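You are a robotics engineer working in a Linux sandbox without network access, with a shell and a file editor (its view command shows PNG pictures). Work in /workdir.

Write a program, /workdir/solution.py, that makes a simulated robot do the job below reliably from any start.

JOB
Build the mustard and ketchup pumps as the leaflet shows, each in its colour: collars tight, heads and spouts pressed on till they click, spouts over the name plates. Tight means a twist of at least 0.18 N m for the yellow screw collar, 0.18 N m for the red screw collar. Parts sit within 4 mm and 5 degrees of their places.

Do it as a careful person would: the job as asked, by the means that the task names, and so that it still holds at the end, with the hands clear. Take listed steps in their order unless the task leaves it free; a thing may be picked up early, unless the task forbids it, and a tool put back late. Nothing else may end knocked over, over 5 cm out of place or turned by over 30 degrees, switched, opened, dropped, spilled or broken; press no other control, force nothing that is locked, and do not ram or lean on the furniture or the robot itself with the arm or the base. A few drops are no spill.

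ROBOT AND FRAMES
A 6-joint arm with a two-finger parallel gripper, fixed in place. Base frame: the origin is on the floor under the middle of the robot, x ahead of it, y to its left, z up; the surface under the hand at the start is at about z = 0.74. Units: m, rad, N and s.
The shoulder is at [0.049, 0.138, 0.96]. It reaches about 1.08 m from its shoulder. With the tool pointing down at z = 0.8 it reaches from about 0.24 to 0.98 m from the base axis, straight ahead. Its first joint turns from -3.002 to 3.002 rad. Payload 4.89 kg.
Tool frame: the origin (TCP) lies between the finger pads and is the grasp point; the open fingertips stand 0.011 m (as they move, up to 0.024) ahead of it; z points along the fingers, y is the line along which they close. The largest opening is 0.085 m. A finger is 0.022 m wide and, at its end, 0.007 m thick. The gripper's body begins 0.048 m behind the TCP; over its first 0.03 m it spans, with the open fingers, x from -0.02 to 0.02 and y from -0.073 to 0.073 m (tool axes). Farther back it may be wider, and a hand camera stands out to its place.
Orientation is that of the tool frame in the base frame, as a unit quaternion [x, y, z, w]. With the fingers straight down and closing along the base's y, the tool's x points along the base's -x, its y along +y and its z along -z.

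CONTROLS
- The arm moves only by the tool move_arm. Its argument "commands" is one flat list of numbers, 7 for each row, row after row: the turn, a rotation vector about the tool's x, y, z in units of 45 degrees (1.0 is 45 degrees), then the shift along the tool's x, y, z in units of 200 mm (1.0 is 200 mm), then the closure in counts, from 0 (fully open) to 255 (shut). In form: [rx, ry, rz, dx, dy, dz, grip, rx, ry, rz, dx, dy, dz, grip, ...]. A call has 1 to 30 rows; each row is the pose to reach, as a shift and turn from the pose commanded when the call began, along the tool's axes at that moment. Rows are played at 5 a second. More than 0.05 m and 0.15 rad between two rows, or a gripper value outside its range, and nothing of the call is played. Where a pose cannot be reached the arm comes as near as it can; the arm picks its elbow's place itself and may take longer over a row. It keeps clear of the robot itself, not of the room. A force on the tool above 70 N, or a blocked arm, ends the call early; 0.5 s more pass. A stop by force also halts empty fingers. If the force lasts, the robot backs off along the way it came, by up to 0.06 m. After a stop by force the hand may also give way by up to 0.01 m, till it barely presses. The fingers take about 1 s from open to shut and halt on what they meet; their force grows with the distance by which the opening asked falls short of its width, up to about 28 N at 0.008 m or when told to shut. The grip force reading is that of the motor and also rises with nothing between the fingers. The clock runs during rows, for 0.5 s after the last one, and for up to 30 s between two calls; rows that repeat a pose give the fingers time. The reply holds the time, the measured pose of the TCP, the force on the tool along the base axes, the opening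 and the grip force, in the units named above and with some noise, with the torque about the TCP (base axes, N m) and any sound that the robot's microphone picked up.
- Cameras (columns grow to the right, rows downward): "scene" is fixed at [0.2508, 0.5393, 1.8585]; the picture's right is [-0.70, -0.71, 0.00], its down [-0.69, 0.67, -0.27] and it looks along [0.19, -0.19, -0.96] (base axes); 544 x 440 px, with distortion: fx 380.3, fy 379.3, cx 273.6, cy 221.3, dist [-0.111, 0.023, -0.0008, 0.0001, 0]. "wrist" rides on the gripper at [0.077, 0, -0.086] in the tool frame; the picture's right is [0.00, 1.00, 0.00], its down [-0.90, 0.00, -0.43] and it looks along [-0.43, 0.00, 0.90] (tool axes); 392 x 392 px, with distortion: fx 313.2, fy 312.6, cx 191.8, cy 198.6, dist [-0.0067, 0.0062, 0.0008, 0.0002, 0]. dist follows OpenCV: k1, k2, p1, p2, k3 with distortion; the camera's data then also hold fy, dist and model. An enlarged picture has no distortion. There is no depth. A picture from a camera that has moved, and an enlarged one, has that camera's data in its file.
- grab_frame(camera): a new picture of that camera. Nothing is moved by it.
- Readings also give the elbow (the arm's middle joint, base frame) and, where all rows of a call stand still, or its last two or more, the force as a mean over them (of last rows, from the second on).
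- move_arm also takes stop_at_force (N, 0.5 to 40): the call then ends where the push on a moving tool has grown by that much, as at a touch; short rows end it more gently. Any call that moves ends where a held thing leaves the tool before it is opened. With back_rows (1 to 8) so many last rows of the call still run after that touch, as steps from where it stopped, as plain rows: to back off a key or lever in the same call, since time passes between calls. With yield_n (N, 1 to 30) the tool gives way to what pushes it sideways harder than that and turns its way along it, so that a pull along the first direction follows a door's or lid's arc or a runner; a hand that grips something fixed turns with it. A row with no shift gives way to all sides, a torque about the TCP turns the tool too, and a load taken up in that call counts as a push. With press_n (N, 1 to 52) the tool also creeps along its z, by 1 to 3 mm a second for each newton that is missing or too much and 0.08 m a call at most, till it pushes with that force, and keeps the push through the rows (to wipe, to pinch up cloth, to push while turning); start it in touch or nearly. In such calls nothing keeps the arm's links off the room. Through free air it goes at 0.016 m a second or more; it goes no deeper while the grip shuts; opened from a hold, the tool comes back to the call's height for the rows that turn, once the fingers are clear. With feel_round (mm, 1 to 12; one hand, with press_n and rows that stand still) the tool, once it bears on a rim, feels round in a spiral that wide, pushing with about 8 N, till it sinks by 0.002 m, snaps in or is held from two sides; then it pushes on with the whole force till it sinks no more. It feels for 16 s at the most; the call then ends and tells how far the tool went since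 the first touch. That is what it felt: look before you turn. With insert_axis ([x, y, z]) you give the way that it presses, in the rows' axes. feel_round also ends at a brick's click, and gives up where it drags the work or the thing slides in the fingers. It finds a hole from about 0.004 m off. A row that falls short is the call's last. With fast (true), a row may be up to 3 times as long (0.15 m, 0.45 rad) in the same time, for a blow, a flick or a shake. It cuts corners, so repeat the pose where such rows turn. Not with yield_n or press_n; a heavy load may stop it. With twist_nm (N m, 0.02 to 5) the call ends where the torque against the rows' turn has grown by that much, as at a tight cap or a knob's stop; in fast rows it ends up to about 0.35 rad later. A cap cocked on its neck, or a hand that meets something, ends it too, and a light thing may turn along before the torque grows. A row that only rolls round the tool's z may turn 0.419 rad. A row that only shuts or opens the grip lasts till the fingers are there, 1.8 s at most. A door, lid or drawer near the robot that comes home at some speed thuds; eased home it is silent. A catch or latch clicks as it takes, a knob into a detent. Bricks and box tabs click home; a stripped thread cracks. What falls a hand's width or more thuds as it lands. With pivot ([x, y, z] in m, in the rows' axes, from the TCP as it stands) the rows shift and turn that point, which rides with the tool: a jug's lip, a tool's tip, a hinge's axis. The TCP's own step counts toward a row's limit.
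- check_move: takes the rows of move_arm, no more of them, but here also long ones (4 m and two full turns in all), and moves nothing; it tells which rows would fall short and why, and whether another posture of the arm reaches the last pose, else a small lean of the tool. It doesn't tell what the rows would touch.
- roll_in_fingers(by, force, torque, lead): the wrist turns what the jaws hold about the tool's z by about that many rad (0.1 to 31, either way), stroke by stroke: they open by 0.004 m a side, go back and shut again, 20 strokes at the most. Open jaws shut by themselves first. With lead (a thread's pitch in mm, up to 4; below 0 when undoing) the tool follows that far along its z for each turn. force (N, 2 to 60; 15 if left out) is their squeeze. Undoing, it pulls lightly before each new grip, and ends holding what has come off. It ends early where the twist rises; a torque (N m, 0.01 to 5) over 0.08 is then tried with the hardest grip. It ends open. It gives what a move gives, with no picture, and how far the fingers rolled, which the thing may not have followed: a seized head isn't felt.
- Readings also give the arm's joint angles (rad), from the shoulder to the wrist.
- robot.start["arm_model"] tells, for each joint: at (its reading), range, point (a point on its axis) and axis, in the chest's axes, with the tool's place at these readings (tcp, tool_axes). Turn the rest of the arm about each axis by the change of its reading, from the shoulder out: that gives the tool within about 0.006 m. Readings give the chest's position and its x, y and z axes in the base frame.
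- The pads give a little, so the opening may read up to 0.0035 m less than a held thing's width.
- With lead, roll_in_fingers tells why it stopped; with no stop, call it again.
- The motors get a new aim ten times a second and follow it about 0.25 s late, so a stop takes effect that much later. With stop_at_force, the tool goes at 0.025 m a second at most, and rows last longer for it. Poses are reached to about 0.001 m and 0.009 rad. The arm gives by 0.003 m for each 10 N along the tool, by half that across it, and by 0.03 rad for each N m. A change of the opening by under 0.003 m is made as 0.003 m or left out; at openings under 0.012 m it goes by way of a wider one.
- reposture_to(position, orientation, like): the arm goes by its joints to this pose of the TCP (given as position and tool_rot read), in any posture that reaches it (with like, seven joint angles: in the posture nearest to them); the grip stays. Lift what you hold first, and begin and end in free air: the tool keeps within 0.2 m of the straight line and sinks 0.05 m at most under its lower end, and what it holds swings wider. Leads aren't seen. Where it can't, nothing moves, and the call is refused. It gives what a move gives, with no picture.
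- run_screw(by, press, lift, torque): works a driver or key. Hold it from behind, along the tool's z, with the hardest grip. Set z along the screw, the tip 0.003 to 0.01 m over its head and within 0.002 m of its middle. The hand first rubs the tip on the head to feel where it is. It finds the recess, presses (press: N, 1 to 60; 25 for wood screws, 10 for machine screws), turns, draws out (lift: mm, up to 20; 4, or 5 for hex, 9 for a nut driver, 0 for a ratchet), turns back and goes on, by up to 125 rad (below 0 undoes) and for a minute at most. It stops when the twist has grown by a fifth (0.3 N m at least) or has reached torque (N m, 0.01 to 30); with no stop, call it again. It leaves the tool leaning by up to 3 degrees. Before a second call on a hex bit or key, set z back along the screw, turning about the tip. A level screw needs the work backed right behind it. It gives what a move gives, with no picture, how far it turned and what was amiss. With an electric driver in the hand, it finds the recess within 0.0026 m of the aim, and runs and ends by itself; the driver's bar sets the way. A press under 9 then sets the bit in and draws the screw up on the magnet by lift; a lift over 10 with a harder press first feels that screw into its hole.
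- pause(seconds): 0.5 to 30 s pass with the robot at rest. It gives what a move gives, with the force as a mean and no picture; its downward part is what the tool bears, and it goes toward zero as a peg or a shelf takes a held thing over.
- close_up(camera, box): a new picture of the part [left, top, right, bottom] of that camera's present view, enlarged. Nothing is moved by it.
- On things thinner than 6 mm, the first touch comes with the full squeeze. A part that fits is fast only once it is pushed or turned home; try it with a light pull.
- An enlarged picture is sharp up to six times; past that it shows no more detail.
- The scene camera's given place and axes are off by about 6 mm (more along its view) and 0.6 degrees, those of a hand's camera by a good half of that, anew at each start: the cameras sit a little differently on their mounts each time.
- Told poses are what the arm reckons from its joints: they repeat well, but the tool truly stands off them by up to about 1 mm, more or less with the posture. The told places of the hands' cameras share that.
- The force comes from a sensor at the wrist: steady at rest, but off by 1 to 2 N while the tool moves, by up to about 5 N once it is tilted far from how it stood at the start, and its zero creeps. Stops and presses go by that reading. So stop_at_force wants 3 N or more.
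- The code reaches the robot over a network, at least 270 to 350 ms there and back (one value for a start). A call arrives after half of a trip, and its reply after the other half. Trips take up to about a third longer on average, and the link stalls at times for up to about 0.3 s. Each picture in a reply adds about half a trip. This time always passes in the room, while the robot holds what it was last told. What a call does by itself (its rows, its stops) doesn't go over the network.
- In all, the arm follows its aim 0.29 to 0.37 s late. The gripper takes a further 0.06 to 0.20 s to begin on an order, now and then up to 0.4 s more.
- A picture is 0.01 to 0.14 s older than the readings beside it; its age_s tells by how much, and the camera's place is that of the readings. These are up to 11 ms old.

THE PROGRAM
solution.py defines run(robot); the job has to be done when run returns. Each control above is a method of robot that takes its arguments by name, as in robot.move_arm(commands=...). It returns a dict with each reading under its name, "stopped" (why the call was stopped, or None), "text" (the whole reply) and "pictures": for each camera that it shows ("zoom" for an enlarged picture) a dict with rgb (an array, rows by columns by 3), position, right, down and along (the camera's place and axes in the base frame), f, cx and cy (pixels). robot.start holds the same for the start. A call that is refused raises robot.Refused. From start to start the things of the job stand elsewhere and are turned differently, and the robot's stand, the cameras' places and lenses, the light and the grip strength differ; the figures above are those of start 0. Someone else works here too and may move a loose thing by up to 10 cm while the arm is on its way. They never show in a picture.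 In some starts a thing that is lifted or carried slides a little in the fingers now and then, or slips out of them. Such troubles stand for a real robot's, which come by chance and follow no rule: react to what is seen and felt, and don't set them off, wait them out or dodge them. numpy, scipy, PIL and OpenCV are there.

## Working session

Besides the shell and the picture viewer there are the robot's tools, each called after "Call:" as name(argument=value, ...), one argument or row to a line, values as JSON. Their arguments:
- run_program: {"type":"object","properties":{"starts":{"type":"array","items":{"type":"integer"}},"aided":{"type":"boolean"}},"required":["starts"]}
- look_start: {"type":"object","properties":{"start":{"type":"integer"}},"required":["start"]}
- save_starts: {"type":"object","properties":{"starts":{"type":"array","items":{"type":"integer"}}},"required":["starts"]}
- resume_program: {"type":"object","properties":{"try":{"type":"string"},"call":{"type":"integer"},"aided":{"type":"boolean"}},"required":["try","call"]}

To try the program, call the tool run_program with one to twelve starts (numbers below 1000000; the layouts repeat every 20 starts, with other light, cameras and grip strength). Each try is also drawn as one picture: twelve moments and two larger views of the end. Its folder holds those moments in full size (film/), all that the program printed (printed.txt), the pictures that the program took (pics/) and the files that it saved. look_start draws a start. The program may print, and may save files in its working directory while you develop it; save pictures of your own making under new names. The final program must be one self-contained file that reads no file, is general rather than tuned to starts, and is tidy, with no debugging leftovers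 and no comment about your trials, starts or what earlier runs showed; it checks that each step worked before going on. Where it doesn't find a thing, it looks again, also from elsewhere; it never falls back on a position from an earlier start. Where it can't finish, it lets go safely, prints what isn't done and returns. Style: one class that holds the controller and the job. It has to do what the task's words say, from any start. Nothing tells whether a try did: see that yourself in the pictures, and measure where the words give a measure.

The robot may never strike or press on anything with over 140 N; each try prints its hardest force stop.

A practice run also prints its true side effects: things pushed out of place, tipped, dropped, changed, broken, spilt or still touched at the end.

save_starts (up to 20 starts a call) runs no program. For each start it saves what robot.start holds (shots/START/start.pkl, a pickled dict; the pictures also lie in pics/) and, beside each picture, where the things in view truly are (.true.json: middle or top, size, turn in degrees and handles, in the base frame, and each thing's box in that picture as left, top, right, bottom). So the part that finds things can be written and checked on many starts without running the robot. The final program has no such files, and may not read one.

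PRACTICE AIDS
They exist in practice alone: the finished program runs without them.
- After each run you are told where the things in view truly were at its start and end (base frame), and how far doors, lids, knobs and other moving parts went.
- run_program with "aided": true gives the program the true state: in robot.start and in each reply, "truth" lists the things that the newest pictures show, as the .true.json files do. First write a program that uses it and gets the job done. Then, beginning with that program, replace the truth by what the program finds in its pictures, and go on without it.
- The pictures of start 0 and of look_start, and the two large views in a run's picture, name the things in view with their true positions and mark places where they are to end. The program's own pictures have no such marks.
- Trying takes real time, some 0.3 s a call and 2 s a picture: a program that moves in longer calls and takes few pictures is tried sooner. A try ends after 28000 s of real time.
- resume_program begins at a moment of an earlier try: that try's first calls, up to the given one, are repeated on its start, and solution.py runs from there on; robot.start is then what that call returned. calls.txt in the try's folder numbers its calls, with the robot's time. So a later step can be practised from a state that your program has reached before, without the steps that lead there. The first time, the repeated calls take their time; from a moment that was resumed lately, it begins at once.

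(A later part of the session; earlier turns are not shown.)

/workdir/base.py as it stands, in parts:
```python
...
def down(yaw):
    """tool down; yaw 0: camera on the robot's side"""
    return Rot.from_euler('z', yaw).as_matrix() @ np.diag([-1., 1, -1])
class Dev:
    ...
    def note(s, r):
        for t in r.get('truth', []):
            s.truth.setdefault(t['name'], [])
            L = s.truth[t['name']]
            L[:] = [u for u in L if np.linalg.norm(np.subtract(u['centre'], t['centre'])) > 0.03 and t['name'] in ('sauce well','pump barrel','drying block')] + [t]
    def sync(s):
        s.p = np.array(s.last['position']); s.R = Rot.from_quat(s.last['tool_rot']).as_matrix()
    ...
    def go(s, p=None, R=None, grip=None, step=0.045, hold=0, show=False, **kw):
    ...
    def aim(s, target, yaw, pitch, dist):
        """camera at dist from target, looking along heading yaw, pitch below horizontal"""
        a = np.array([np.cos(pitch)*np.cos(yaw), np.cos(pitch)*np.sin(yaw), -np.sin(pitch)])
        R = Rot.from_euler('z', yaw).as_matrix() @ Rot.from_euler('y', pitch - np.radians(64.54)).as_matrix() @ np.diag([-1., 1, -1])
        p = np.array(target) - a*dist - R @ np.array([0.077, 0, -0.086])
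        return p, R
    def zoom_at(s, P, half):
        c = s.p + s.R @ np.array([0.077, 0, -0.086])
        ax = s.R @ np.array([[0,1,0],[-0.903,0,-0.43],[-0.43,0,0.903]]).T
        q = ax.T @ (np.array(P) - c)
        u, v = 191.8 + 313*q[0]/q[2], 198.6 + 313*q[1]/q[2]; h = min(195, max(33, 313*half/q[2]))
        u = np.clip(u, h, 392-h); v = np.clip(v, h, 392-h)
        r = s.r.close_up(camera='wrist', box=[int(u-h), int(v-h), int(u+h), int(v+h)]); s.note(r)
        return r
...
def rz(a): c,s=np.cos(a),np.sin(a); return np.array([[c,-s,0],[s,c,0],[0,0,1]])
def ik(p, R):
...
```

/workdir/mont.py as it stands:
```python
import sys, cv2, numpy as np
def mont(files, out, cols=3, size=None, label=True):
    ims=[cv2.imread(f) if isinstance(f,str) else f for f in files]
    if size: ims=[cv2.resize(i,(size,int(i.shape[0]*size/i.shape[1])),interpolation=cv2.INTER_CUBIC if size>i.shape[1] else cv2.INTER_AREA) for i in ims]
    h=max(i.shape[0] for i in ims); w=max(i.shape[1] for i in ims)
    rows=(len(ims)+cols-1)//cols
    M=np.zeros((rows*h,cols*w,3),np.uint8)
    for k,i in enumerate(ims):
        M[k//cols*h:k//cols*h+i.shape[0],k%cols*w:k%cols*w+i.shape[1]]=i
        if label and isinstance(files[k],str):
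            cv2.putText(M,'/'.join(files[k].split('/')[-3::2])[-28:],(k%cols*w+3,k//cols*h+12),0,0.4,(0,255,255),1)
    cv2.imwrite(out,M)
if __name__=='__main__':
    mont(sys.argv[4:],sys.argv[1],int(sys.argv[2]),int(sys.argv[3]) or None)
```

View /workdir/v/a.png

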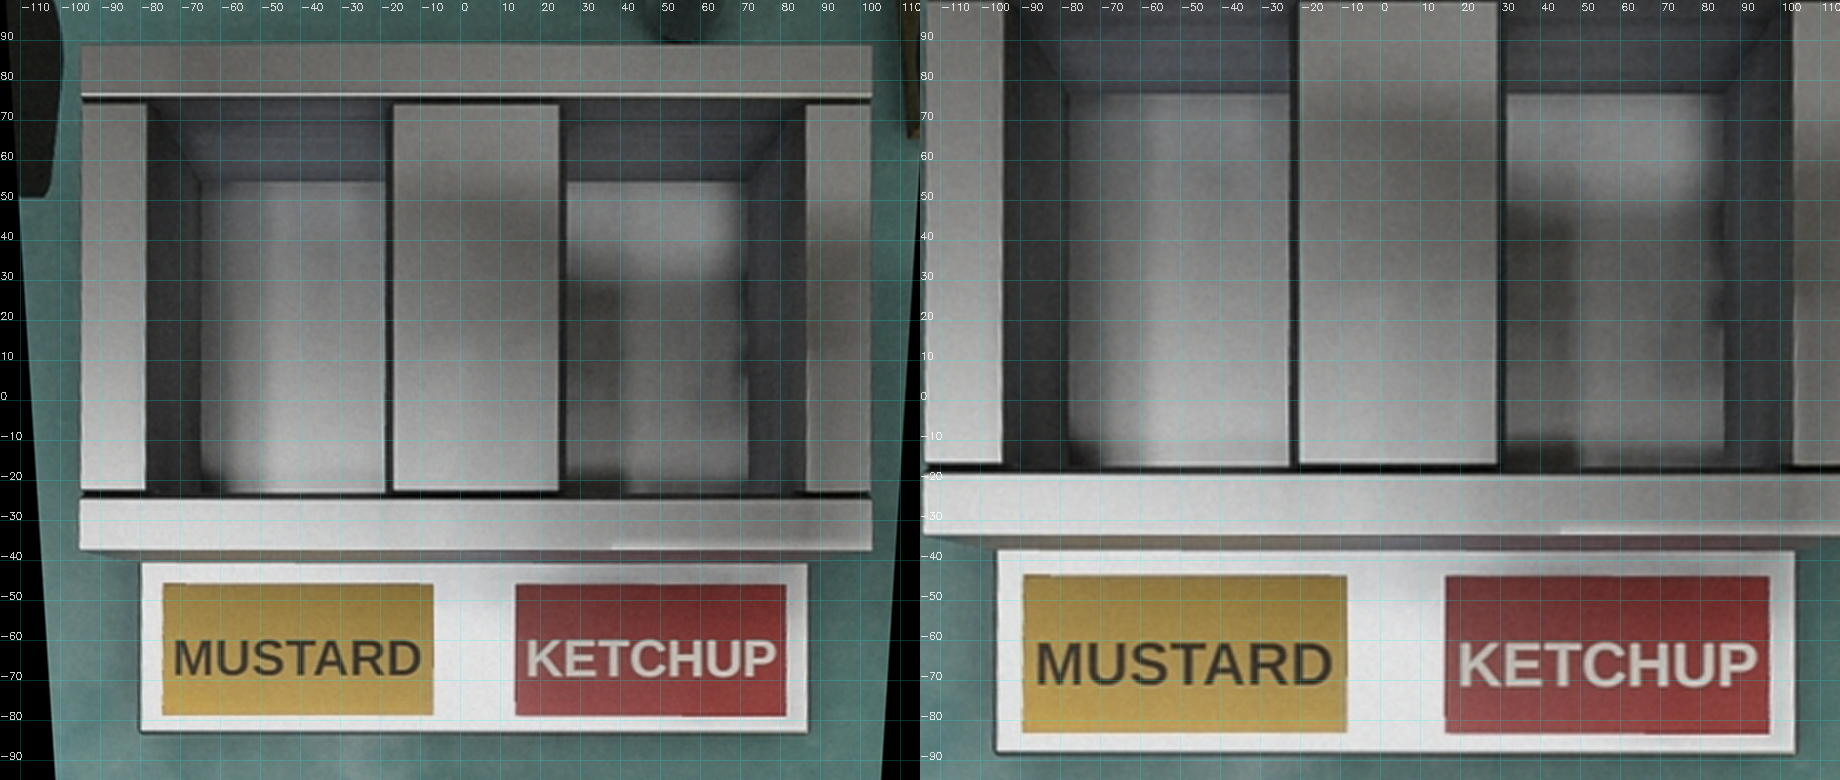

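```bash
cd /workdir; cat > ex3.py <<'EOF'
def run(robot):
    d = Dev(robot)
    log=open('log.txt','w')
    def say(tag,r):
        x=[l for l in r['text'].split('\n') if not l.startswith(('tool_rot','joint','elbow','chest','mean'))]
        print(tag,' | '.join(x),file=log,flush=True)
    def T(n,i=0):
        t=sorted(d.truth[n],key=lambda t:t['centre'][1])[i]; return np.array(t['centre']),np.radians(t['yaw'])
    def cnt(w): return float(np.clip((0.085-w)/0.085*230,0,255))
    H=1.05
    def over(p,psi,w=None):
        d.go([d.p[0],d.p[1],H]); return d.go([p[0],p[1],H],down(psi),grip=None if w is None else cnt(w))
    def pick(p,z,psi,w,tag):
        over(p,psi,w); d.go([p[0],p[1],z+0.03]); say(tag+' at',d.go([p[0],p[1],z],stop_at_force=8)); robot.grab_frame(camera='wrist')
        say(tag+' grip',d.go(grip=255,hold=2)); say(tag+' lift',d.go(d.p+[0,0,0.04],step=0.01))
    def scene(P,h=35):
        c=robot.start['pictures']['scene']; q=np.array([c['right'],c['down'],c['along']])@(np.array(P)-c['position']); u=c['cx']+c['f']*q[0]/q[2]; v=c['cy']+c['f']*q[1]/q[2]
        d.note(robot.close_up(camera='scene',box=[int(u-h*1.24),int(v-h),int(u+h*1.24),int(v+h)]))
    def place(p,z0,z1,psi,w,tag,F=8):
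        over(p,psi); d.go([p[0],p[1],z0],hold=2); robot.grab_frame(camera='wrist')
        say(tag+' in',d.go([p[0],p[1],z1],stop_at_force=F)); say(tag+' rest',robot.pause(seconds=0.5))
        robot.grab_frame(camera='wrist')
    def leave(w,tag):
        say(tag+' open',d.go(grip=cnt(w),hold=2)); d.go([d.p[0],d.p[1],H]); d.note(robot.grab_frame(camera='wrist'))
        print(tag,[ (t['name'],t['centre'],t['yaw'],t['tilt'],t['foot_top_z']) for L in d.truth.values() for t in L if np.hypot(*(np.array(t['centre'][:2])-bay[:2]))<0.07 and 'stand' not in t['name']],file=log,flush=True)
    d.go([0.40,-0.2,1.0]); d.go([0.40,-0.2,0.79])
    for g in (0,40,80,120,160,200,225,255):
        d.go([0.40,-0.2,0.772],grip=g,hold=3); r=d.go([0.40,-0.2,0.74],stop_at_force=4); r=robot.pause(seconds=0.5)
        print(g,r['grip_width'],r['position'],r['mean force'],file=log)
    d.go([0.40,-0.2,0.8])
    S,sy=T('pump stand'); M=rz(sy); bay=S+M@[-0.052,0.026,0]; ax=bay+M@[0,0.020,0]; so=bay+M@[0,-0.032,0]
    psi=sy+np.pi/2
    p,y=T('sauce well',1); pick(p,0.835,y+np.pi/2,0.08,'well'); place(bay,0.91,0.83,psi,0,'well'); leave(0.07,'well')
    p,y=T('yellow pump plate'); pick(p,0.765,y+np.pi/2,0.08,'plate'); place(bay,0.88,0.84,psi,0,'plate'); leave(0.07,'plate')
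    p,y=T('pump barrel',0); pick(p,0.875,0,0.06,'barrel'); place(ax,1.01,0.86,psi,0,'barrel'); leave(0.05,'barrel')
    H=1.08
    p,y=T('yellow plunger'); pick(p,0.895,0,0.04,'plunger'); place(ax,1.04,0.89,psi,0,'plunger'); leave(0.04,'plunger')
    p,y=T('yellow screw collar'); pick(p,0.768,0.5,0.07,'collar'); place(ax,0.97,0.86,psi,0,'collar')
EOF
cat base.py ex3.py > solution.py; python3 -c "
exec(open('base.py').read())
print(ik([0.696,0.623,0.768],down(0.5)),ik([0.696,0.623,1.08],down(0.5)),ik([0.747,0.4,1.08],down(0)))"
```

```text
[0.624  1.224  0.5901 1.8141 1.5708 0.124 ] None [0.3579 0.7695 0.656  1.4255 1.5708 0.3579]
```

```bash
cd /workdir; python3 - <<'EOF'
s=open('ex3.py').read()
s=s.replace("""        d.go([d.p[0],d.p[1],H]); return d.go([p[0],p[1],H],down(psi),grip=None if w is None else cnt(w))""","""        top=lambda q,R: max(z for z in np.arange(0.8,H+0.001,0.01) if ik([q[0],q[1],z],R) is not None)
        d.go([d.p[0],d.p[1],top(d.p,d.R)]); return d.go([p[0],p[1],top(p,down(psi))],down(psi),grip=None if w is None else cnt(w))""")
s=s.replace("p,y=T('yellow screw collar'); pick(p,0.768,0.5,0.07,'collar')","p,y=T('red screw collar'); pick(p,0.768,0.0,0.07,'collar')")
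open('ex3.py','w').write(s)
EOF
cat base.py ex3.py > solution.py
```

```text
(no output)
```

Call:
run_program(
  starts=[4],
  aided=true,
)

```text
start 4: the program ran to its end; ended at 199 s after 109 calls; force stops 1, the hardest at 70 N; side effects: sp collar1 is still touched; picture: runs/008_start4/film.png
truly, at the start (base frame, m): pump stand middle [0.646, 0.129, 0.771], turned -90.0 degrees; sauce well middle [0.621, 0.357, 0.787], turned -125.0 degrees; yellow pump plate middle [0.459, 0.197, 0.755], turned 75.0 degrees; pump barrel middle [0.796, 0.573, 0.799], turned -110.0 degrees; yellow plunger middle [0.747, 0.4, 0.822], turned -93.0 degrees; sauce well middle [0.638, -0.179, 0.787], turned 9.0 degrees; red pump plate middle [0.454, 0.102, 0.755], turned 82.0 degrees; pump barrel middle [0.778, 0.065, 0.799], turned 144.0 degrees; red plunger middle [0.778, -0.11, 0.822], turned -86.0 degrees; yellow screw collar middle [0.696, 0.623, 0.752], turned 122.0 degrees; yellow pump head middle [0.391, 0.341, 0.753], turned -95.0 degrees; yellow spout middle [0.726, 0.481, 0.788], turned -93.0 degrees; red screw collar middle [0.469, 0.0, 0.752], turned -38.0 degrees; red pump head middle [0.429, -0.072, 0.753], turned -80.0 degrees; red spout middle [0.759, -0.192, 0.788], turned -86.0 degrees; drying block middle [0.778, -0.11, 0.757], turned -86.0 degrees
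truly, at the end (base frame, m): pump stand middle [0.646, 0.129, 0.771], turned -90.0 degrees; sauce well middle [0.561, 0.386, 0.787], turned -143.0 degrees; yellow pump plate middle [0.672, 0.181, 0.805], turned -90.0 degrees; pump barrel middle [0.796, 0.573, 0.799], turned -110.0 degrees; yellow plunger middle [0.692, 0.181, 0.83], turned -97.0 degrees; sauce well middle [0.638, -0.179, 0.787], turned 9.0 degrees; red pump plate middle [0.454, 0.102, 0.755], turned 82.0 degrees; pump barrel middle [0.692, 0.181, 0.809], turned 144.0 degrees; yellow screw collar middle [0.696, 0.623, 0.752], turned 122.0 degrees; yellow pump head middle [0.391, 0.341, 0.753], turned -95.0 degrees; yellow spout middle [0.726, 0.481, 0.788], turned -93.0 degrees; red screw collar middle [0.693, 0.181, 0.862], turned -38.0 degrees; red spout middle [0.759, -0.192, 0.788], turned -86.0 degrees; pump leaflet middle [0.934, 0.154, 0.873], turned -90.0 degrees; drying block middle [0.747, 0.4, 0.757], turned -93.0 degrees; drying block middle [0.778, -0.11, 0.757], turned -86.0 degrees
stopped stopped in row 1: the force on the tool changed by as much as was asked; the commanded pose now lies on the row's line, as far along as the tool got
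stopped stopped in row 1: the force on the tool changed by as much as was asked; the commanded pose now lies on the row's line, as far along as the tool got
stopped stopped in row 1: the force on the tool changed by as much as was asked; the commanded pose now lies on the row's line, as far along as the tool got
stopped stopped in row 1: the force on the tool changed by as much as was asked; the commanded pose now lies on the row's line, as far along as the tool got
stopped stopped in row 1: the force on the tool changed by as much as was asked; the commanded pose now lies on the row's line, as far along as the tool got
stopped stopped in row 1: the force on the tool changed by as much as was asked; the commanded pose now lies on the row's line, as far along as the tool got
stopped stopped in row 1: the force on the tool changed by as much as was asked; the commanded pose now lies on the row's line, as far along as the tool got
stopped stopped in row 1: the force on the tool passed its limit at 70 N (the readings are from after the stop); the commanded pose is now the measured one
stopped stopped in row 4: the force on the tool changed by as much as was asked; the commanded pose now lies on the row's line, as far along as the tool got
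stopped stopped in row 4: the force on the tool changed by as much as was asked; the commanded pose now lies on the row's line, as far along as the tool got
stopped stopped in row 3: the force on the tool changed by as much as was asked; the commanded pose now lies on the row's line, as far along as the tool got
```

```bash
cd /workdir; cat runs/008_start4/log.txt | sed 's/contact_force/F/; s/wrist_torque/T/; s/gripper_force/gf/; s/position/p/'; python3 mont.py v/a.png 5 0 $(ls runs/008_start4/pics/*_wrist.png | tail -n +2)
```

```text
0 0.0851 [0.4001, -0.2001, 0.7509] [0.43, -0.03, 1.08]
40 0.0724 [0.4001, -0.1999, 0.7556] [0.41, 0.28, 3.96]
80 0.0581 [0.3999, -0.1999, 0.7593] [0.21, 0.56, 1.66]
120 0.0451 [0.4001, -0.2001, 0.7618] [0.44, -0.33, 1.2]
160 0.0318 [0.4004, -0.2001, 0.7634] [0.54, 0.17, 0.57]
200 0.0178 [0.3999, -0.1999, 0.7641] [0.44, 0.09, 1.08]
225 0.0101 [0.4, -0.2, 0.7642] [0.26, -0.03, 1.01]
255 0.0 [0.3999, -0.1999, 0.7641] [0.72, 0.42, 0.61]
well at t: 54.0 | p: [0.6209, 0.3568, 0.835] | F: [0.2, 0.0, 0.8] | T: [0.01, 0.02, 0.0] | grip_width: 0.0812 | gf: 0.0 | stops so far: 1, the hardest at 70 N
well grip t: 57.0 | p: [0.6209, 0.3568, 0.8348] | F: [0.7, -0.3, 0.7] | T: [0.04, 0.09, 0.01] | grip_width: 0.0 | gf: 21.0 | stops so far: 1, the hardest at 70 N
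well lift t: 59.0 | p: [0.6207, 0.3568, 0.8742] | F: [0.7, -0.3, 0.3] | T: [0.05, 0.06, -0.01] | grip_width: 0.0 | gf: 20.8 | stops so far: 1, the hardest at 70 N
well in t: 69.5 | p: [0.6725, 0.1811, 0.8293] | F: [0.9, -0.3, 0.2] | T: [0.05, 0.11, 0.01] | grip_width: 0.0 | gf: 21.3 | stops so far: 1, the hardest at 70 N
well rest t: 70.8 | p: [0.6726, 0.1811, 0.8295] | F: [1.0, -0.3, 0.2] | T: [0.05, 0.11, 0.01] | grip_width: 0.0 | gf: 21.1 | stops so far: 1, the hardest at 70 N
well open t: 74.0 | p: [0.6726, 0.1811, 0.8294] | F: [1.3, -0.3, 0.0] | T: [0.04, 0.17, 0.0] | grip_width: 0.0721 | gf: 0.0 | stops so far: 1, the hardest at 70 N
well []
plate at t: 87.2 | p: [0.4591, 0.1965, 0.7651] | F: [1.1, -0.1, 0.6] | T: [0.03, 0.14, 0.01] | grip_width: 0.0808 | gf: 0.1 | stops so far: 1, the hardest at 70 N
plate grip t: 89.9 | p: [0.4589, 0.1965, 0.7652] | F: [1.0, -0.1, 0.6] | T: [0.01, 0.14, 0.02] | grip_width: 0.0581 | gf: 25.7 | stops so far: 1, the hardest at 70 N
plate lift t: 91.9 | p: [0.4594, 0.1968, 0.8047] | F: [0.8, -0.3, 0.0] | T: [0.06, 0.1, -0.01] | grip_width: 0.0581 | gf: 26.0 | stops so far: 1, the hardest at 70 N
plate in t: 104.4 | p: [0.6723, 0.1809, 0.8393] | F: [0.6, -0.3, 0.6] | T: [0.05, 0.05, 0.0] | grip_width: 0.0581 | gf: 25.6 | stops so far: 1, the hardest at 70 N
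plate rest t: 105.8 | p: [0.6722, 0.1809, 0.8394] | F: [0.7, -0.6, 0.6] | T: [0.09, 0.07, 0.0] | grip_width: 0.0581 | gf: 25.9 | stops so far: 1, the hardest at 70 N
plate open t: 108.2 | p: [0.6722, 0.1809, 0.8394] | F: [0.8, -0.3, 1.4] | T: [0.04, 0.09, -0.01] | grip_width: 0.0721 | gf: 0.1 | stops so far: 1, the hardest at 70 N
plate [('yellow pump plate', [0.672, 0.181, 0.805], -90.0, 0, [0.79, 0.82])]
barrel at t: 117.7 | p: [0.7781, 0.0648, 0.8742] | F: [0.8, 0.2, 0.5] | T: [-0.01, 0.1, 0.03] | grip_width: 0.0633 | gf: 0.0 | stops so far: 1, the hardest at 70 N
barrel grip t: 120.4 | p: [0.7781, 0.0648, 0.8743] | F: [0.9, -0.1, 0.9] | T: [0.01, 0.11, 0.03] | grip_width: 0.0325 | gf: 25.8 | stops so far: 1, the hardest at 70 N
barrel lift t: 122.4 | p: [0.7778, 0.0648, 0.9147] | F: [0.2, -0.1, 0.1] | T: [0.01, 0.03, 0.01] | grip_width: 0.0325 | gf: 25.9 | stops so far: 1, the hardest at 70 N
barrel in t: 134.4 | p: [0.6927, 0.1809, 0.8844] | F: [0.9, 0.1, 0.7] | T: [0.0, 0.08, 0.01] | grip_width: 0.0325 | gf: 26.0 | stops so far: 1, the hardest at 70 N | stopped in row 4: the force on the tool changed by as much as was asked; the commanded pose now lies on the row's line, as far along as the tool got
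barrel rest t: 135.8 | p: [0.6927, 0.1809, 0.8844] | F: [1.0, -0.1, 0.5] | T: [0.03, 0.11, 0.01] | grip_width: 0.0325 | gf: 25.7 | stops so far: 1, the hardest at 70 N
barrel open t: 138.2 | p: [0.6927, 0.1809, 0.8844] | F: [0.7, -0.2, 0.1] | T: [0.04, 0.08, 0.01] | grip_width: 0.0532 | gf: 0.0 | stops so far: 1, the hardest at 70 N
barrel [('yellow pump plate', [0.672, 0.181, 0.805], -90.0, 0, [0.79, 0.82]), ('pump barrel', [0.692, 0.181, 0.975], 144.0, 0, [0.915, 1.034]), ('pump barrel', [0.692, 0.181, 0.935], 144.0, 0, [0.875, 0.994]), ('pump barrel', [0.691, 0.181, 0.809], 144.0, 0, [0.75, 0.869])]
plunger at t: 148.0 | p: [0.7466, 0.3998, 0.895] | F: [0.7, -0.2, 0.4] | T: [0.03, 0.08, 0.02] | grip_width: 0.0444 | gf: 0.1 | stops so far: 1, the hardest at 70 N
plunger grip t: 150.9 | p: [0.7466, 0.3998, 0.8949] | F: [0.6, -0.2, 0.2] | T: [0.01, 0.09, 0.02] | grip_width: 0.0101 | gf: 25.5 | stops so far: 1, the hardest at 70 N
plunger lift t: 152.9 | p: [0.7464, 0.3997, 0.9349] | F: [0.5, -0.1, -0.5] | T: [0.04, 0.04, 0.0] | grip_width: 0.0101 | gf: 25.6 | stops so far: 1, the hardest at 70 N
plunger in t: 165.8 | p: [0.6918, 0.1813, 0.9027] | F: [1.7, -0.2, 0.9] | T: [0.05, 0.12, 0.04] | grip_width: 0.0101 | gf: 25.8 | stops so far: 1, the hardest at 70 N | stopped in row 4: the force on the tool changed by as much as was asked; the commanded pose now lies on the row's line, as far along as the tool got
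plunger rest t: 167.1 | p: [0.6917, 0.1813, 0.9027] | F: [1.4, -0.2, 0.8] | T: [0.01, 0.14, 0.04] | grip_width: 0.0101 | gf: 25.9 | stops so far: 1, the hardest at 70 N
plunger open t: 169.7 | p: [0.6917, 0.1813, 0.9027] | F: [1.2, 0.0, 0.3] | T: [0.0, 0.15, 0.04] | grip_width: 0.0448 | gf: 0.0 | stops so far: 1, the hardest at 70 N
plunger [('yellow pump plate', [0.672, 0.181, 0.805], -90.0, 0, [0.79, 0.82]), ('pump barrel', [0.692, 0.181, 0.975], 144.0, 0, [0.915, 1.034]), ('pump barrel', [0.692, 0.181, 0.935], 144.0, 0, [0.875, 0.994]), ('pump barrel', [0.692, 0.181, 0.809], 144.0, 0, [0.75, 0.869]), ('yellow plunger', [0.692, 0.182, 0.83], -97.0, 0, [0.754, 0.906])]
collar at t: 180.1 | p: [0.4683, -0.0001, 0.769] | F: [0.6, 0.1, 0.6] | T: [0.0, 0.04, 0.01] | grip_width: 0.0721 | gf: 0.0 | stops so far: 1, the hardest at 70 N
collar grip t: 182.8 | p: [0.4682, -0.0, 0.7691] | F: [0.8, 0.0, 0.5] | T: [0.01, 0.08, 0.01] | grip_width: 0.0441 | gf: 25.7 | stops so far: 1, the hardest at 70 N
collar lift t: 184.8 | p: [0.4679, 0.0002, 0.809] | F: [1.4, 0.0, -0.3] | T: [0.01, 0.18, 0.0] | grip_width: 0.0441 | gf: 25.2 | stops so far: 1, the hardest at 70 N
collar in t: 197.0 | p: [0.6917, 0.1808, 0.8785] | F: [1.4, -0.1, 1.3] | T: [0.01, 0.14, 0.01] | grip_width: 0.0441 | gf: 25.5 | stops so far: 1, the hardest at 70 N | stopped in row 3: the force on the tool changed by as much as was asked; the commanded pose now lies on the row's line, as far along as the tool got
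collar rest t: 198.4 | p: [0.6917, 0.1808, 0.8785] | F: [1.5, 0.2, 1.1] | T: [-0.03, 0.18, 0.02] | grip_width: 0.0441 | gf: 26.1 | stops so far: 1, the hardest at 70 N
```

View /workdir/v/a.png

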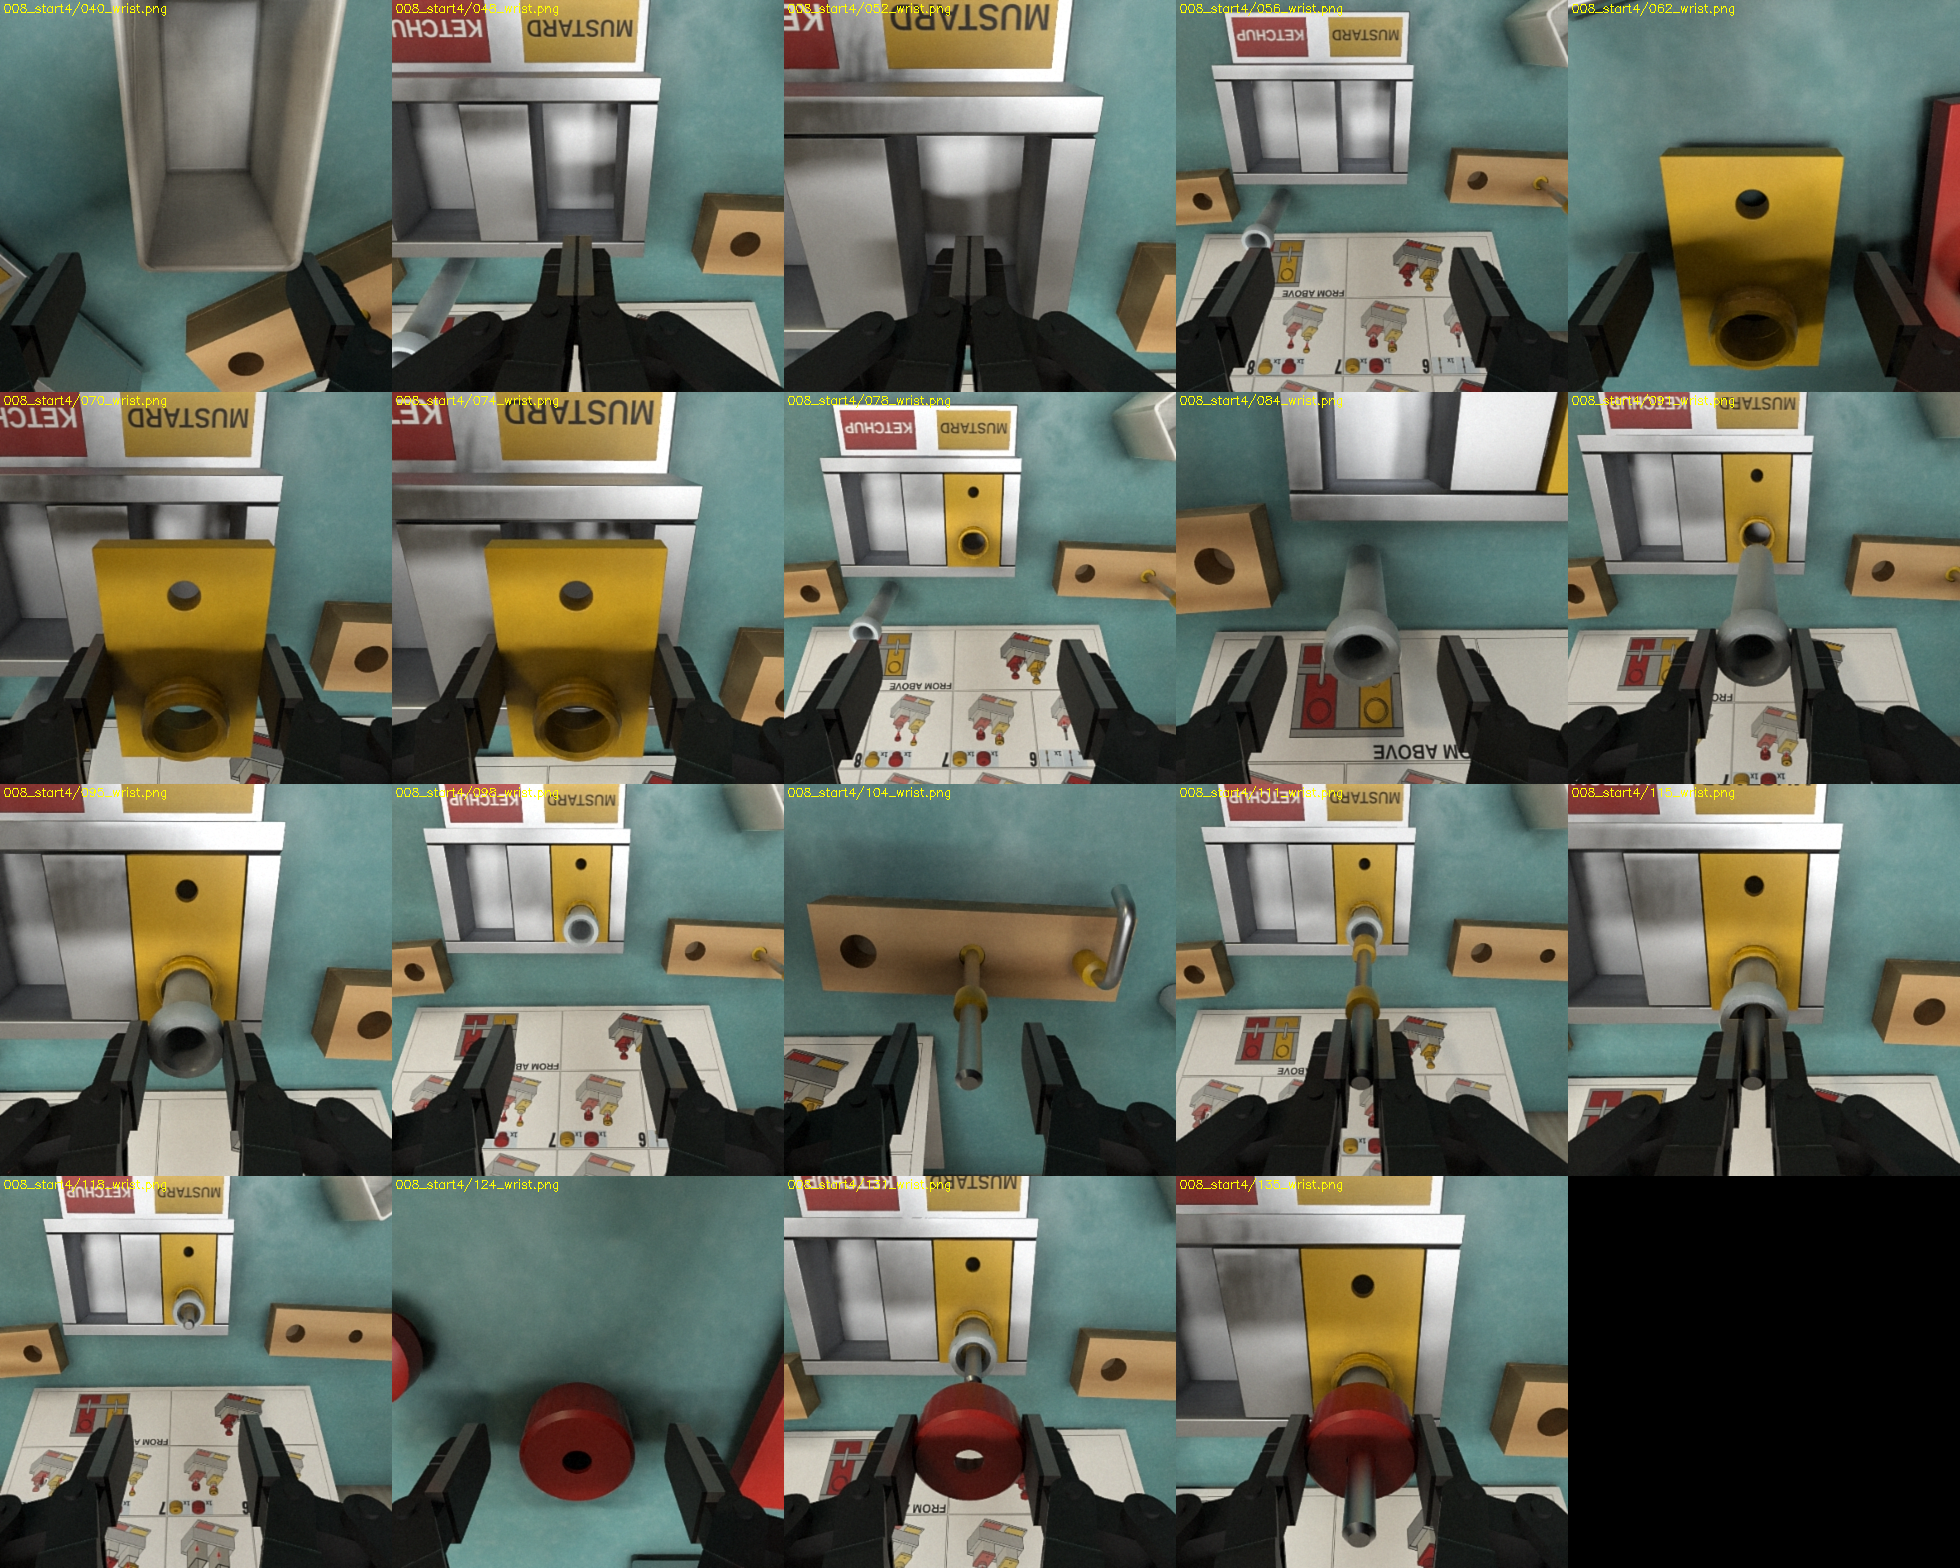

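```bash
cd /workdir
cat > ex3.py <<'EOF'
def run(robot):
    d = Dev(robot)
    log=open('log.txt','w'); t0=time.time()
    def say(tag,r):
        x=[l for l in r['text'].split('\n') if not l.startswith(('tool_rot','joint','elbow','chest','mean','stops so'))]
        print(tag,'[%.0f]'%(time.time()-t0),' | '.join(x),file=log,flush=True)
    def near(n,p):
        d.truth[n]=[]; d.note(robot.grab_frame(camera='wrist'))
        t=min(d.truth[n],key=lambda t:np.linalg.norm(np.subtract(t['centre'],p))); return np.array(t['centre']),np.radians(t['yaw'])
    def T(n,i=0):
        t=sorted(d.truth[n],key=lambda t:t['centre'][1])[i]; return np.array(t['centre']),np.radians(t['yaw'])
    def cnt(w): return float(np.clip((0.085-w)/0.085*255,0,255))
    H=1.0
    def over(p,psi,w=None):
        top=lambda q,R: max(z for z in np.arange(0.8,H+0.001,0.01) if ik([q[0],q[1],z],R) is not None)
        if d.p[2]<top(d.p,d.R)-0.01: d.go([d.p[0],d.p[1],top(d.p,d.R)])
        return d.go([p[0],p[1],top(p,down(psi))],down(psi),grip=None if w is None else cnt(w))
    def pick(n,i,z,dpsi,w,off=(0,0,0),fix=None):
        p,y=T(n,i); over(p,y+dpsi if fix is None else fix,w); d.go([p[0],p[1],z+0.05]); p,y=near(n,p); p=p+rz(y)@off
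        d.go([p[0],p[1],z+0.04],down(y+dpsi if fix is None else fix)); d.go([p[0],p[1],z])
        say(n+' grip',d.go(grip=255)); d.go(d.p+[0,0,0.04],step=0.02); robot.close_up(camera='wrist',box=[70,140,320,390])
    def place(p,z0,z1,psi,tag,F=8):
        over(p,psi); d.go([p[0],p[1],z0],hold=1); robot.grab_frame(camera='wrist')
        say(tag+' in',d.go([p[0],p[1],z1],stop_at_force=F))
    def leave(w,tag):
        d.go(grip=cnt(w)); d.go([d.p[0],d.p[1],0.98]); r=robot.grab_frame(camera='wrist')
        print(tag,[ (t['name'],t['centre'],t['yaw'],t['tilt'],t['foot_top_z']) for t in r['truth'] if np.hypot(*(np.array(t['centre'][:2])-bay[:2]))<0.07 and 'stand' not in t['name']],file=log,flush=True)
    S,sy=T('pump stand'); M=rz(sy); bay=S+M@[-0.052,0.026,0]; ax=bay+M@[0,0.020,0]; so=bay+M@[0,-0.032,0]
    psi=sy+np.pi/2
    pick('sauce well',1,0.835,np.pi/2,0.08); place(bay,0.905,0.838,psi,'well'); leave(0.07,'well')
    pick('yellow pump plate',0,0.763,np.pi/2,0.08); place(bay,0.875,0.852,psi,'plate'); leave(0.07,'plate')
    H=1.03
    pick('pump barrel',0,0.874,0,0.06,fix=0); place(ax,1.01,0.884,psi,'barrel'); leave(0.05,'barrel')
    H=1.05
    pick('yellow plunger',0,0.895,0,0.04,fix=0); place(ax,1.035,0.902,psi,'plunger'); leave(0.04,'plunger')
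    H=1.0
    pick('red screw collar',0,0.768,0,0.07,fix=0); place(ax,0.95,0.88,psi,'collar')
    robot.grab_frame(camera='wrist')
    for k in range(3):
        r=robot.roll_in_fingers(by=12,force=15,torque=0.25,lead=3); say('roll',r); d.last=r; d.sync()
        r=robot.grab_frame(camera='wrist'); print([t for t in r['truth'] if 'collar' in t['name']],file=log,flush=True)
        if 'twist' in d.last['text']: break
    leave(0.07,'collar')
    pick('yellow pump head',0,0.771,0,0.06,fix=0); place(ax,0.95,0.92,psi,'head',F=5)
    say('press',d.go(hold=10,press_n=25)); d.sync(); leave(0.06,'head')
    pick('yellow spout',0,0.815,np.pi/2,0.04,off=(0,0.024,0)); place(so,0.94,0.895,psi,'spout',F=5)
    say('press',d.go(hold=10,press_n=25)); d.sync(); leave(0.04,'spout')
    p,R=d.aim(bay+[0,0,0.11],np.radians(80),np.radians(15),0.28); d.go([p[0],p[1],1.0],R); d.go(p,R,hold=2); d.zoom_at(bay+[0,0,0.11],0.07)
EOF
cat base.py ex3.py > solution.py
```

```text
(no output)
```

Call:
run_program(
  starts=[4,24],
  aided=true,
)

```text
start 4: the program ran to its end; ended at 315 s after 130 calls; force stops 0; side effects: none; picture: runs/009_start4/film.png
truly, at the start (base frame, m): pump stand middle [0.646, 0.129, 0.771], turned -90.0 degrees; sauce well middle [0.621, 0.357, 0.787], turned -125.0 degrees; yellow pump plate middle [0.459, 0.197, 0.755], turned 75.0 degrees; pump barrel middle [0.796, 0.573, 0.799], turned -110.0 degrees; yellow plunger middle [0.747, 0.4, 0.822], turned -93.0 degrees; sauce well middle [0.638, -0.179, 0.787], turned 9.0 degrees; red pump plate middle [0.454, 0.102, 0.755], turned 82.0 degrees; pump barrel middle [0.778, 0.065, 0.799], turned 144.0 degrees; red plunger middle [0.778, -0.11, 0.822], turned -86.0 degrees;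 yellow screw collar middle [0.696, 0.623, 0.752], turned 122.0 degrees; yellow pump head middle [0.391, 0.341, 0.753], turned -95.0 degrees; yellow spout middle [0.726, 0.481, 0.788], turned -93.0 degrees; red screw collar middle [0.469, 0.0, 0.752], turned -38.0 degrees; red pump head middle [0.429, -0.072, 0.753], turned -80.0 degrees; red spout middle [0.759, -0.192, 0.788], turned -86.0 degrees; drying block middle [0.778, -0.11, 0.757], turned -86.0 degrees
truly, at the end (base frame, m): pump stand middle [0.646, 0.129, 0.771], turned -90.0 degrees; sauce well middle [0.673, 0.181, 0.797], turned -90.0 degrees; yellow pump plate middle [0.673, 0.181, 0.852], turned -91.0 degrees; pump barrel middle [0.796, 0.573, 0.799], turned -110.0 degrees; yellow plunger middle [0.691, 0.181, 0.839], turned -35.0 degrees; sauce well middle [0.638, -0.179, 0.787], turned 9.0 degrees; red pump plate middle [0.454, 0.102, 0.755], turned 82.0 degrees; red plunger middle [0.778, -0.11, 0.822], turned -86.0 degrees; yellow screw collar middle [0.696, 0.623, 0.752], turned 122.0 degrees; yellow pump head middle [0.691, 0.181, 0.916], turned -96.0 degrees; yellow spout middle [0.617, 0.182, 0.869], turned -92.0 degrees; red screw collar middle [0.692, 0.181, 0.87], turned 32.0 degrees; red pump head middle [0.429, -0.072, 0.753], turned -80.0 degrees; drying block middle [0.778, -0.11, 0.757], turned -86.0 degrees; pump leaflet middle [0.934, 0.154, 0.873], turned -90.0 degrees; drying block middle [0.747, 0.4, 0.757], turned -93.0 degrees
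stopped stopped in row 2: the force on the tool changed by as much as was asked; the commanded pose now lies on the row's line, as far along as the tool got
stopped stopped in row 1: the force on the tool changed by as much as was asked; the commanded pose now lies on the row's line, as far along as the tool got
stopped stopped in row 3: the force on the tool changed by as much as was asked; the commanded pose now lies on the row's line, as far along as the tool got
stopped stopped in row 3: the force on the tool changed by as much as was asked; the commanded pose now lies on the row's line, as far along as the tool got
stopped stopped in row 2: the force on the tool changed by as much as was asked; the commanded pose now lies on the row's line, as far along as the tool got
stopped stopped in row 1: the force on the tool changed by as much as was asked; the commanded pose now lies on the row's line, as far along as the tool got

start 24: the program ran to its end; ended at 363 s after 130 calls; force stops 0; side effects: none; picture: runs/009_start24/film.png
truly, at the start (base frame, m): pump stand middle [0.646, 0.129, 0.771], turned -90.0 degrees; sauce well middle [0.621, 0.357, 0.787], turned -125.0 degrees; yellow pump plate middle [0.459, 0.197, 0.755], turned 75.0 degrees; pump barrel middle [0.796, 0.573, 0.799], turned -110.0 degrees; yellow plunger middle [0.747, 0.4, 0.822], turned -93.0 degrees; sauce well middle [0.638, -0.179, 0.787], turned 9.0 degrees; red pump plate middle [0.454, 0.102, 0.755], turned 82.0 degrees; pump barrel middle [0.778, 0.065, 0.799], turned 144.0 degrees; red plunger middle [0.778, -0.11, 0.822], turned -86.0 degrees; yellow screw collar middle [0.696, 0.623, 0.752], turned 122.0 degrees; yellow pump head middle [0.391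, 0.341, 0.753], turned -95.0 degrees; yellow spout middle [0.726, 0.481, 0.788], turned -93.0 degrees; red screw collar middle [0.469, 0.0, 0.752], turned -38.0 degrees; red pump head middle [0.429, -0.072, 0.753], turned -80.0 degrees; red spout middle [0.759, -0.192, 0.788], turned -86.0 degrees; drying block middle [0.747, 0.4, 0.757], turned -93.0 degrees
truly, at the end (base frame, m): pump stand middle [0.646, 0.129, 0.771], turned -90.0 degrees; sauce well middle [0.673, 0.181, 0.797], turned -91.0 degrees; yellow pump plate middle [0.673, 0.181, 0.852], turned -91.0 degrees; pump barrel middle [0.796, 0.573, 0.799], turned -110.0 degrees; yellow plunger middle [0.692, 0.18, 0.839], turned -163.0 degrees; sauce well middle [0.638, -0.179, 0.787], turned 9.0 degrees; red pump plate middle [0.454, 0.102, 0.755], turned 82.0 degrees; red plunger middle [0.778, -0.11, 0.822], turned -86.0 degrees; yellow screw collar middle [0.696, 0.623, 0.752], turned 122.0 degrees; yellow pump head middle [0.692, 0.18, 0.916], turned -95.0 degrees; yellow spout middle [0.617, 0.182, 0.869], turned -91.0 degrees; red screw collar middle [0.692, 0.181, 0.87], turned 56.0 degrees; red pump head middle [0.429, -0.072, 0.753], turned -80.0 degrees; red spout middle [0.759, -0.192, 0.788], turned -86.0 degrees; drying block middle [0.778, -0.11, 0.757], turned -86.0 degrees; pump leaflet middle [0.934, 0.154, 0.873], turned -90.0 degrees
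stopped stopped in row 2: the force on the tool changed by as much as was asked; the commanded pose now lies on the row's line, as far along as the tool got
stopped stopped in row 1: the force on the tool changed by as much as was asked; the commanded pose now lies on the row's line, as far along as the tool got
stopped stopped in row 3: the force on the tool changed by as much as was asked; the commanded pose now lies on the row's line, as far along as the tool got
stopped stopped in row 3: the force on the tool changed by as much as was asked; the commanded pose now lies on the row's line, as far along as the tool got
stopped stopped in row 2: the force on the tool changed by as much as was asked; the commanded pose now lies on the row's line, as far along as the tool got
stopped stopped in row 1: the force on the tool changed by as much as was asked; the commanded pose now lies on the row's line, as far along as the tool got
```

```bash
cd /workdir; ls runs; cat runs/*9_start4/log.txt | sed 's/contact_force/F/; s/wrist_torque/T/; s/gripper_force/gf/; s/position/p/; s/the force on the tool changed.*//'
```

```text
002_start0
003_start0
004_start0
005_start0
006_start4
007_start4
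008_start4
009_start24
009_start4
sauce well grip [9] t: 9.8 | p: [0.621, 0.3574, 0.8353] | F: [0.6, 0.1, 0.4] | T: [-0.03, 0.07, 0.03] | grip_width: 0.056 | gf: 26.0
well in [26] t: 21.4 | p: [0.6726, 0.181, 0.8452] | F: [0.5, -0.4, 1.5] | T: [0.08, 0.08, 0.01] | grip_width: 0.056 | gf: 25.8 | stopped in row 2: 
well [('sauce well', [0.672, 0.181, 0.797], -90.0, 0, [0.75, 0.845])]
yellow pump plate grip [43] t: 38.6 | p: [0.4583, 0.196, 0.763] | F: [0.5, -0.2, 1.2] | T: [0.02, 0.01, 0.01] | grip_width: 0.0581 | gf: 25.7
plate in [63] t: 52.0 | p: [0.672, 0.181, 0.8704] | F: [0.3, -0.1, 1.2] | T: [0.04, 0.02, 0.02] | grip_width: 0.0581 | gf: 26.2 | stopped in row 1: 
plate [('sauce well', [0.672, 0.181, 0.797], -90.0, 0, [0.75, 0.845]), ('yellow pump plate', [0.672, 0.181, 0.852], -90.0, 0, [0.837, 0.867])]
pump barrel grip [77] t: 64.7 | p: [0.7771, 0.0647, 0.8736] | F: [1.1, 0.1, 1.2] | T: [0.01, 0.15, 0.02] | grip_width: 0.0325 | gf: 25.9
barrel in [100] t: 77.9 | p: [0.6917, 0.1812, 0.8924] | F: [0.8, -0.2, 1.6] | T: [0.06, 0.06, 0.02] | grip_width: 0.0315 | gf: 26.2 | stopped in row 3: 
barrel [('sauce well', [0.672, 0.181, 0.797], -90.0, 0, [0.75, 0.845]), ('yellow pump plate', [0.673, 0.181, 0.852], -90.0, 0, [0.837, 0.867]), ('pump barrel', [0.692, 0.181, 0.818], 137.0, 0, [0.759, 0.878])]
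yellow plunger grip [116] t: 91.1 | p: [0.7464, 0.4, 0.8935] | F: [1.2, -0.4, 1.2] | T: [0.08, 0.15, 0.01] | grip_width: 0.0101 | gf: 25.5
plunger in [139] t: 105.2 | p: [0.6924, 0.1809, 0.9106] | F: [1.1, 0.1, 1.6] | T: [0.01, 0.08, 0.01] | grip_width: 0.0101 | gf: 25.5 | stopped in row 3: 
plunger [('sauce well', [0.672, 0.181, 0.797], -90.0, 0, [0.75, 0.845]), ('yellow pump plate', [0.673, 0.181, 0.852], -90.0, 0, [0.837, 0.867]), ('yellow plunger', [0.693, 0.18, 0.839], -98.0, 0, [0.763, 0.915]), ('pump barrel', [0.693, 0.181, 0.818], 138.0, 0, [0.759, 0.878])]
red screw collar grip [157] t: 119.7 | p: [0.4044, 0.0206, 0.7679] | F: [1.0, -0.1, 1.6] | T: [0.01, 0.1, 0.0] | grip_width: 0.0427 | gf: 25.5
collar in [180] t: 130.9 | p: [0.6916, 0.1811, 0.9227] | F: [0.5, -0.1, 2.0] | T: [0.01, 0.04, 0.02] | grip_width: 0.0427 | gf: 25.8 | stopped in row 2: 
roll [220] t: 154.5 | p: [0.6915, 0.181, 0.918] | F: [1.3, 0.1, 0.2] | T: [-0.01, 0.19, 0.01] | grip_width: 0.0101 | gf: 25.5 | fingers rolled: 2.618 | strokes: 2 | stopped: the grip shut on nothing
[{'name': 'yellow screw collar', 'centre': [0.696, 0.623, 0.752], 'size': [0.044, 0.044, 0.024], 'yaw': 122.0, 'tilt': 0, 'foot_top_z': [0.74, 0.764]}, {'name': 'red screw collar', 'centre': [0.693, 0.181, 0.87], 'size': [0.044, 0.044, 0.024], 'yaw': 168.0, 'tilt': 0, 'foot_top_z': [0.858, 0.882]}]
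roll [299] t: 195.9 | p: [0.6907, 0.1808, 0.9181] | F: [1.2, 0.4, 0.4] | T: [-0.05, 0.16, 0.0] | grip_width: 0.0161 | gf: 0.0 | fingers rolled: 12.008 | strokes: 5
[{'name': 'yellow screw collar', 'centre': [0.696, 0.623, 0.752], 'size': [0.044, 0.044, 0.024], 'yaw': 122.0, 'tilt': 0, 'foot_top_z': [0.74, 0.764]}, {'name': 'red screw collar', 'centre': [0.691, 0.181, 0.87], 'size': [0.044, 0.044, 0.024], 'yaw': 146.0, 'tilt': 0, 'foot_top_z': [0.858, 0.882]}]
roll [397] t: 245.4 | p: [0.6907, 0.1803, 0.9193] | F: [1.1, 0.2, 0.6] | T: [-0.02, 0.13, 0.0] | grip_width: 0.0161 | gf: 0.1 | fingers rolled: 12.008 | strokes: 5
[{'name': 'yellow screw collar', 'centre': [0.696, 0.623, 0.752], 'size': [0.044, 0.044, 0.024], 'yaw': 122.0, 'tilt': 0, 'foot_top_z': [0.74, 0.764]}, {'name': 'red screw collar', 'centre': [0.691, 0.18, 0.87], 'size': [0.044, 0.044, 0.024], 'yaw': 32.0, 'tilt': 0, 'foot_top_z': [0.858, 0.882]}]
collar [('sauce well', [0.673, 0.181, 0.797], -90.0, 0, [0.75, 0.845]), ('yellow pump plate', [0.673, 0.18, 0.852], -90.0, 0, [0.837, 0.867]), ('yellow plunger', [0.691, 0.179, 0.839], -34.0, 0, [0.763, 0.915]), ('pump barrel', [0.691, 0.18, 0.818], 2.0, 0, [0.759, 0.878]), ('red screw collar', [0.691, 0.18, 0.87], 32.0, 0, [0.858, 0.882])]
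yellow pump head grip [413] t: 260.4 | p: [0.3924, 0.3423, 0.7699] | F: [1.0, 0.4, 1.2] | T: [-0.03, 0.13, 0.04] | grip_width: 0.0347 | gf: 26.2
head in [428] t: 270.9 | p: [0.6925, 0.1811, 0.939] | F: [1.0, 0.4, -0.1] | T: [-0.06, 0.11, 0.02] | grip_width: 0.0347 | gf: 26.0 | stopped in row 1: 
press [436] t: 274.1 | p: [0.6936, 0.1811, 0.9315] | F: [0.1, -0.3, 24.6] | T: [-0.06, 0.16, 0.01] | grip_width: 0.0347 | gf: 26.1 | heard: snap
head [('sauce well', [0.673, 0.181, 0.797], -90.0, 0, [0.75, 0.845]), ('yellow pump plate', [0.673, 0.181, 0.852], -90.0, 0, [0.837, 0.867]), ('yellow plunger', [0.691, 0.18, 0.839], -34.0, 0, [0.763, 0.915]), ('pump barrel', [0.691, 0.18, 0.818], 2.0, 0, [0.759, 0.878]), ('yellow pump head', [0.691, 0.181, 0.916], -96.0, 0, [0.903, 0.929]), ('red screw collar', [0.691, 0.181, 0.87], 32.0, 0, [0.858, 0.882])]
yellow spout grip [454] t: 290.2 | p: [0.7479, 0.4793, 0.8023] | F: [1.4, 0.2, 0.9] | T: [-0.02, 0.18, 0.02] | grip_width: 0.0178 | gf: 25.6
spout in [473] t: 301.5 | p: [0.6385, 0.1813, 0.8846] | F: [1.3, -0.1, 1.4] | T: [0.02, 0.11, 0.01] | grip_width: 0.0178 | gf: 25.7
press [482] t: 304.7 | p: [0.6387, 0.1814, 0.8823] | F: [-1.8, -0.6, 24.5] | T: [0.01, 0.23, 0.0] | grip_width: 0.0178 | gf: 26.1 | heard: snap
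spout [('sauce well', [0.673, 0.181, 0.797], -90.0, 0, [0.75, 0.845]), ('yellow pump plate', [0.673, 0.181, 0.852], -91.0, 0, [0.837, 0.867]), ('yellow plunger', [0.691, 0.181, 0.839], -35.0, 0, [0.763, 0.915]), ('pump barrel', [0.692, 0.181, 0.818], 2.0, 0, [0.759, 0.878]), ('yellow pump head', [0.691, 0.181, 0.916], -96.0, 0, [0.903, 0.929]), ('yellow spout', [0.617, 0.182, 0.869], -92.0, 0, [0.831, 0.907]), ('red screw collar', [0.692, 0.181, 0.87], 32.0, 0, [0.858, 0.882])]
```

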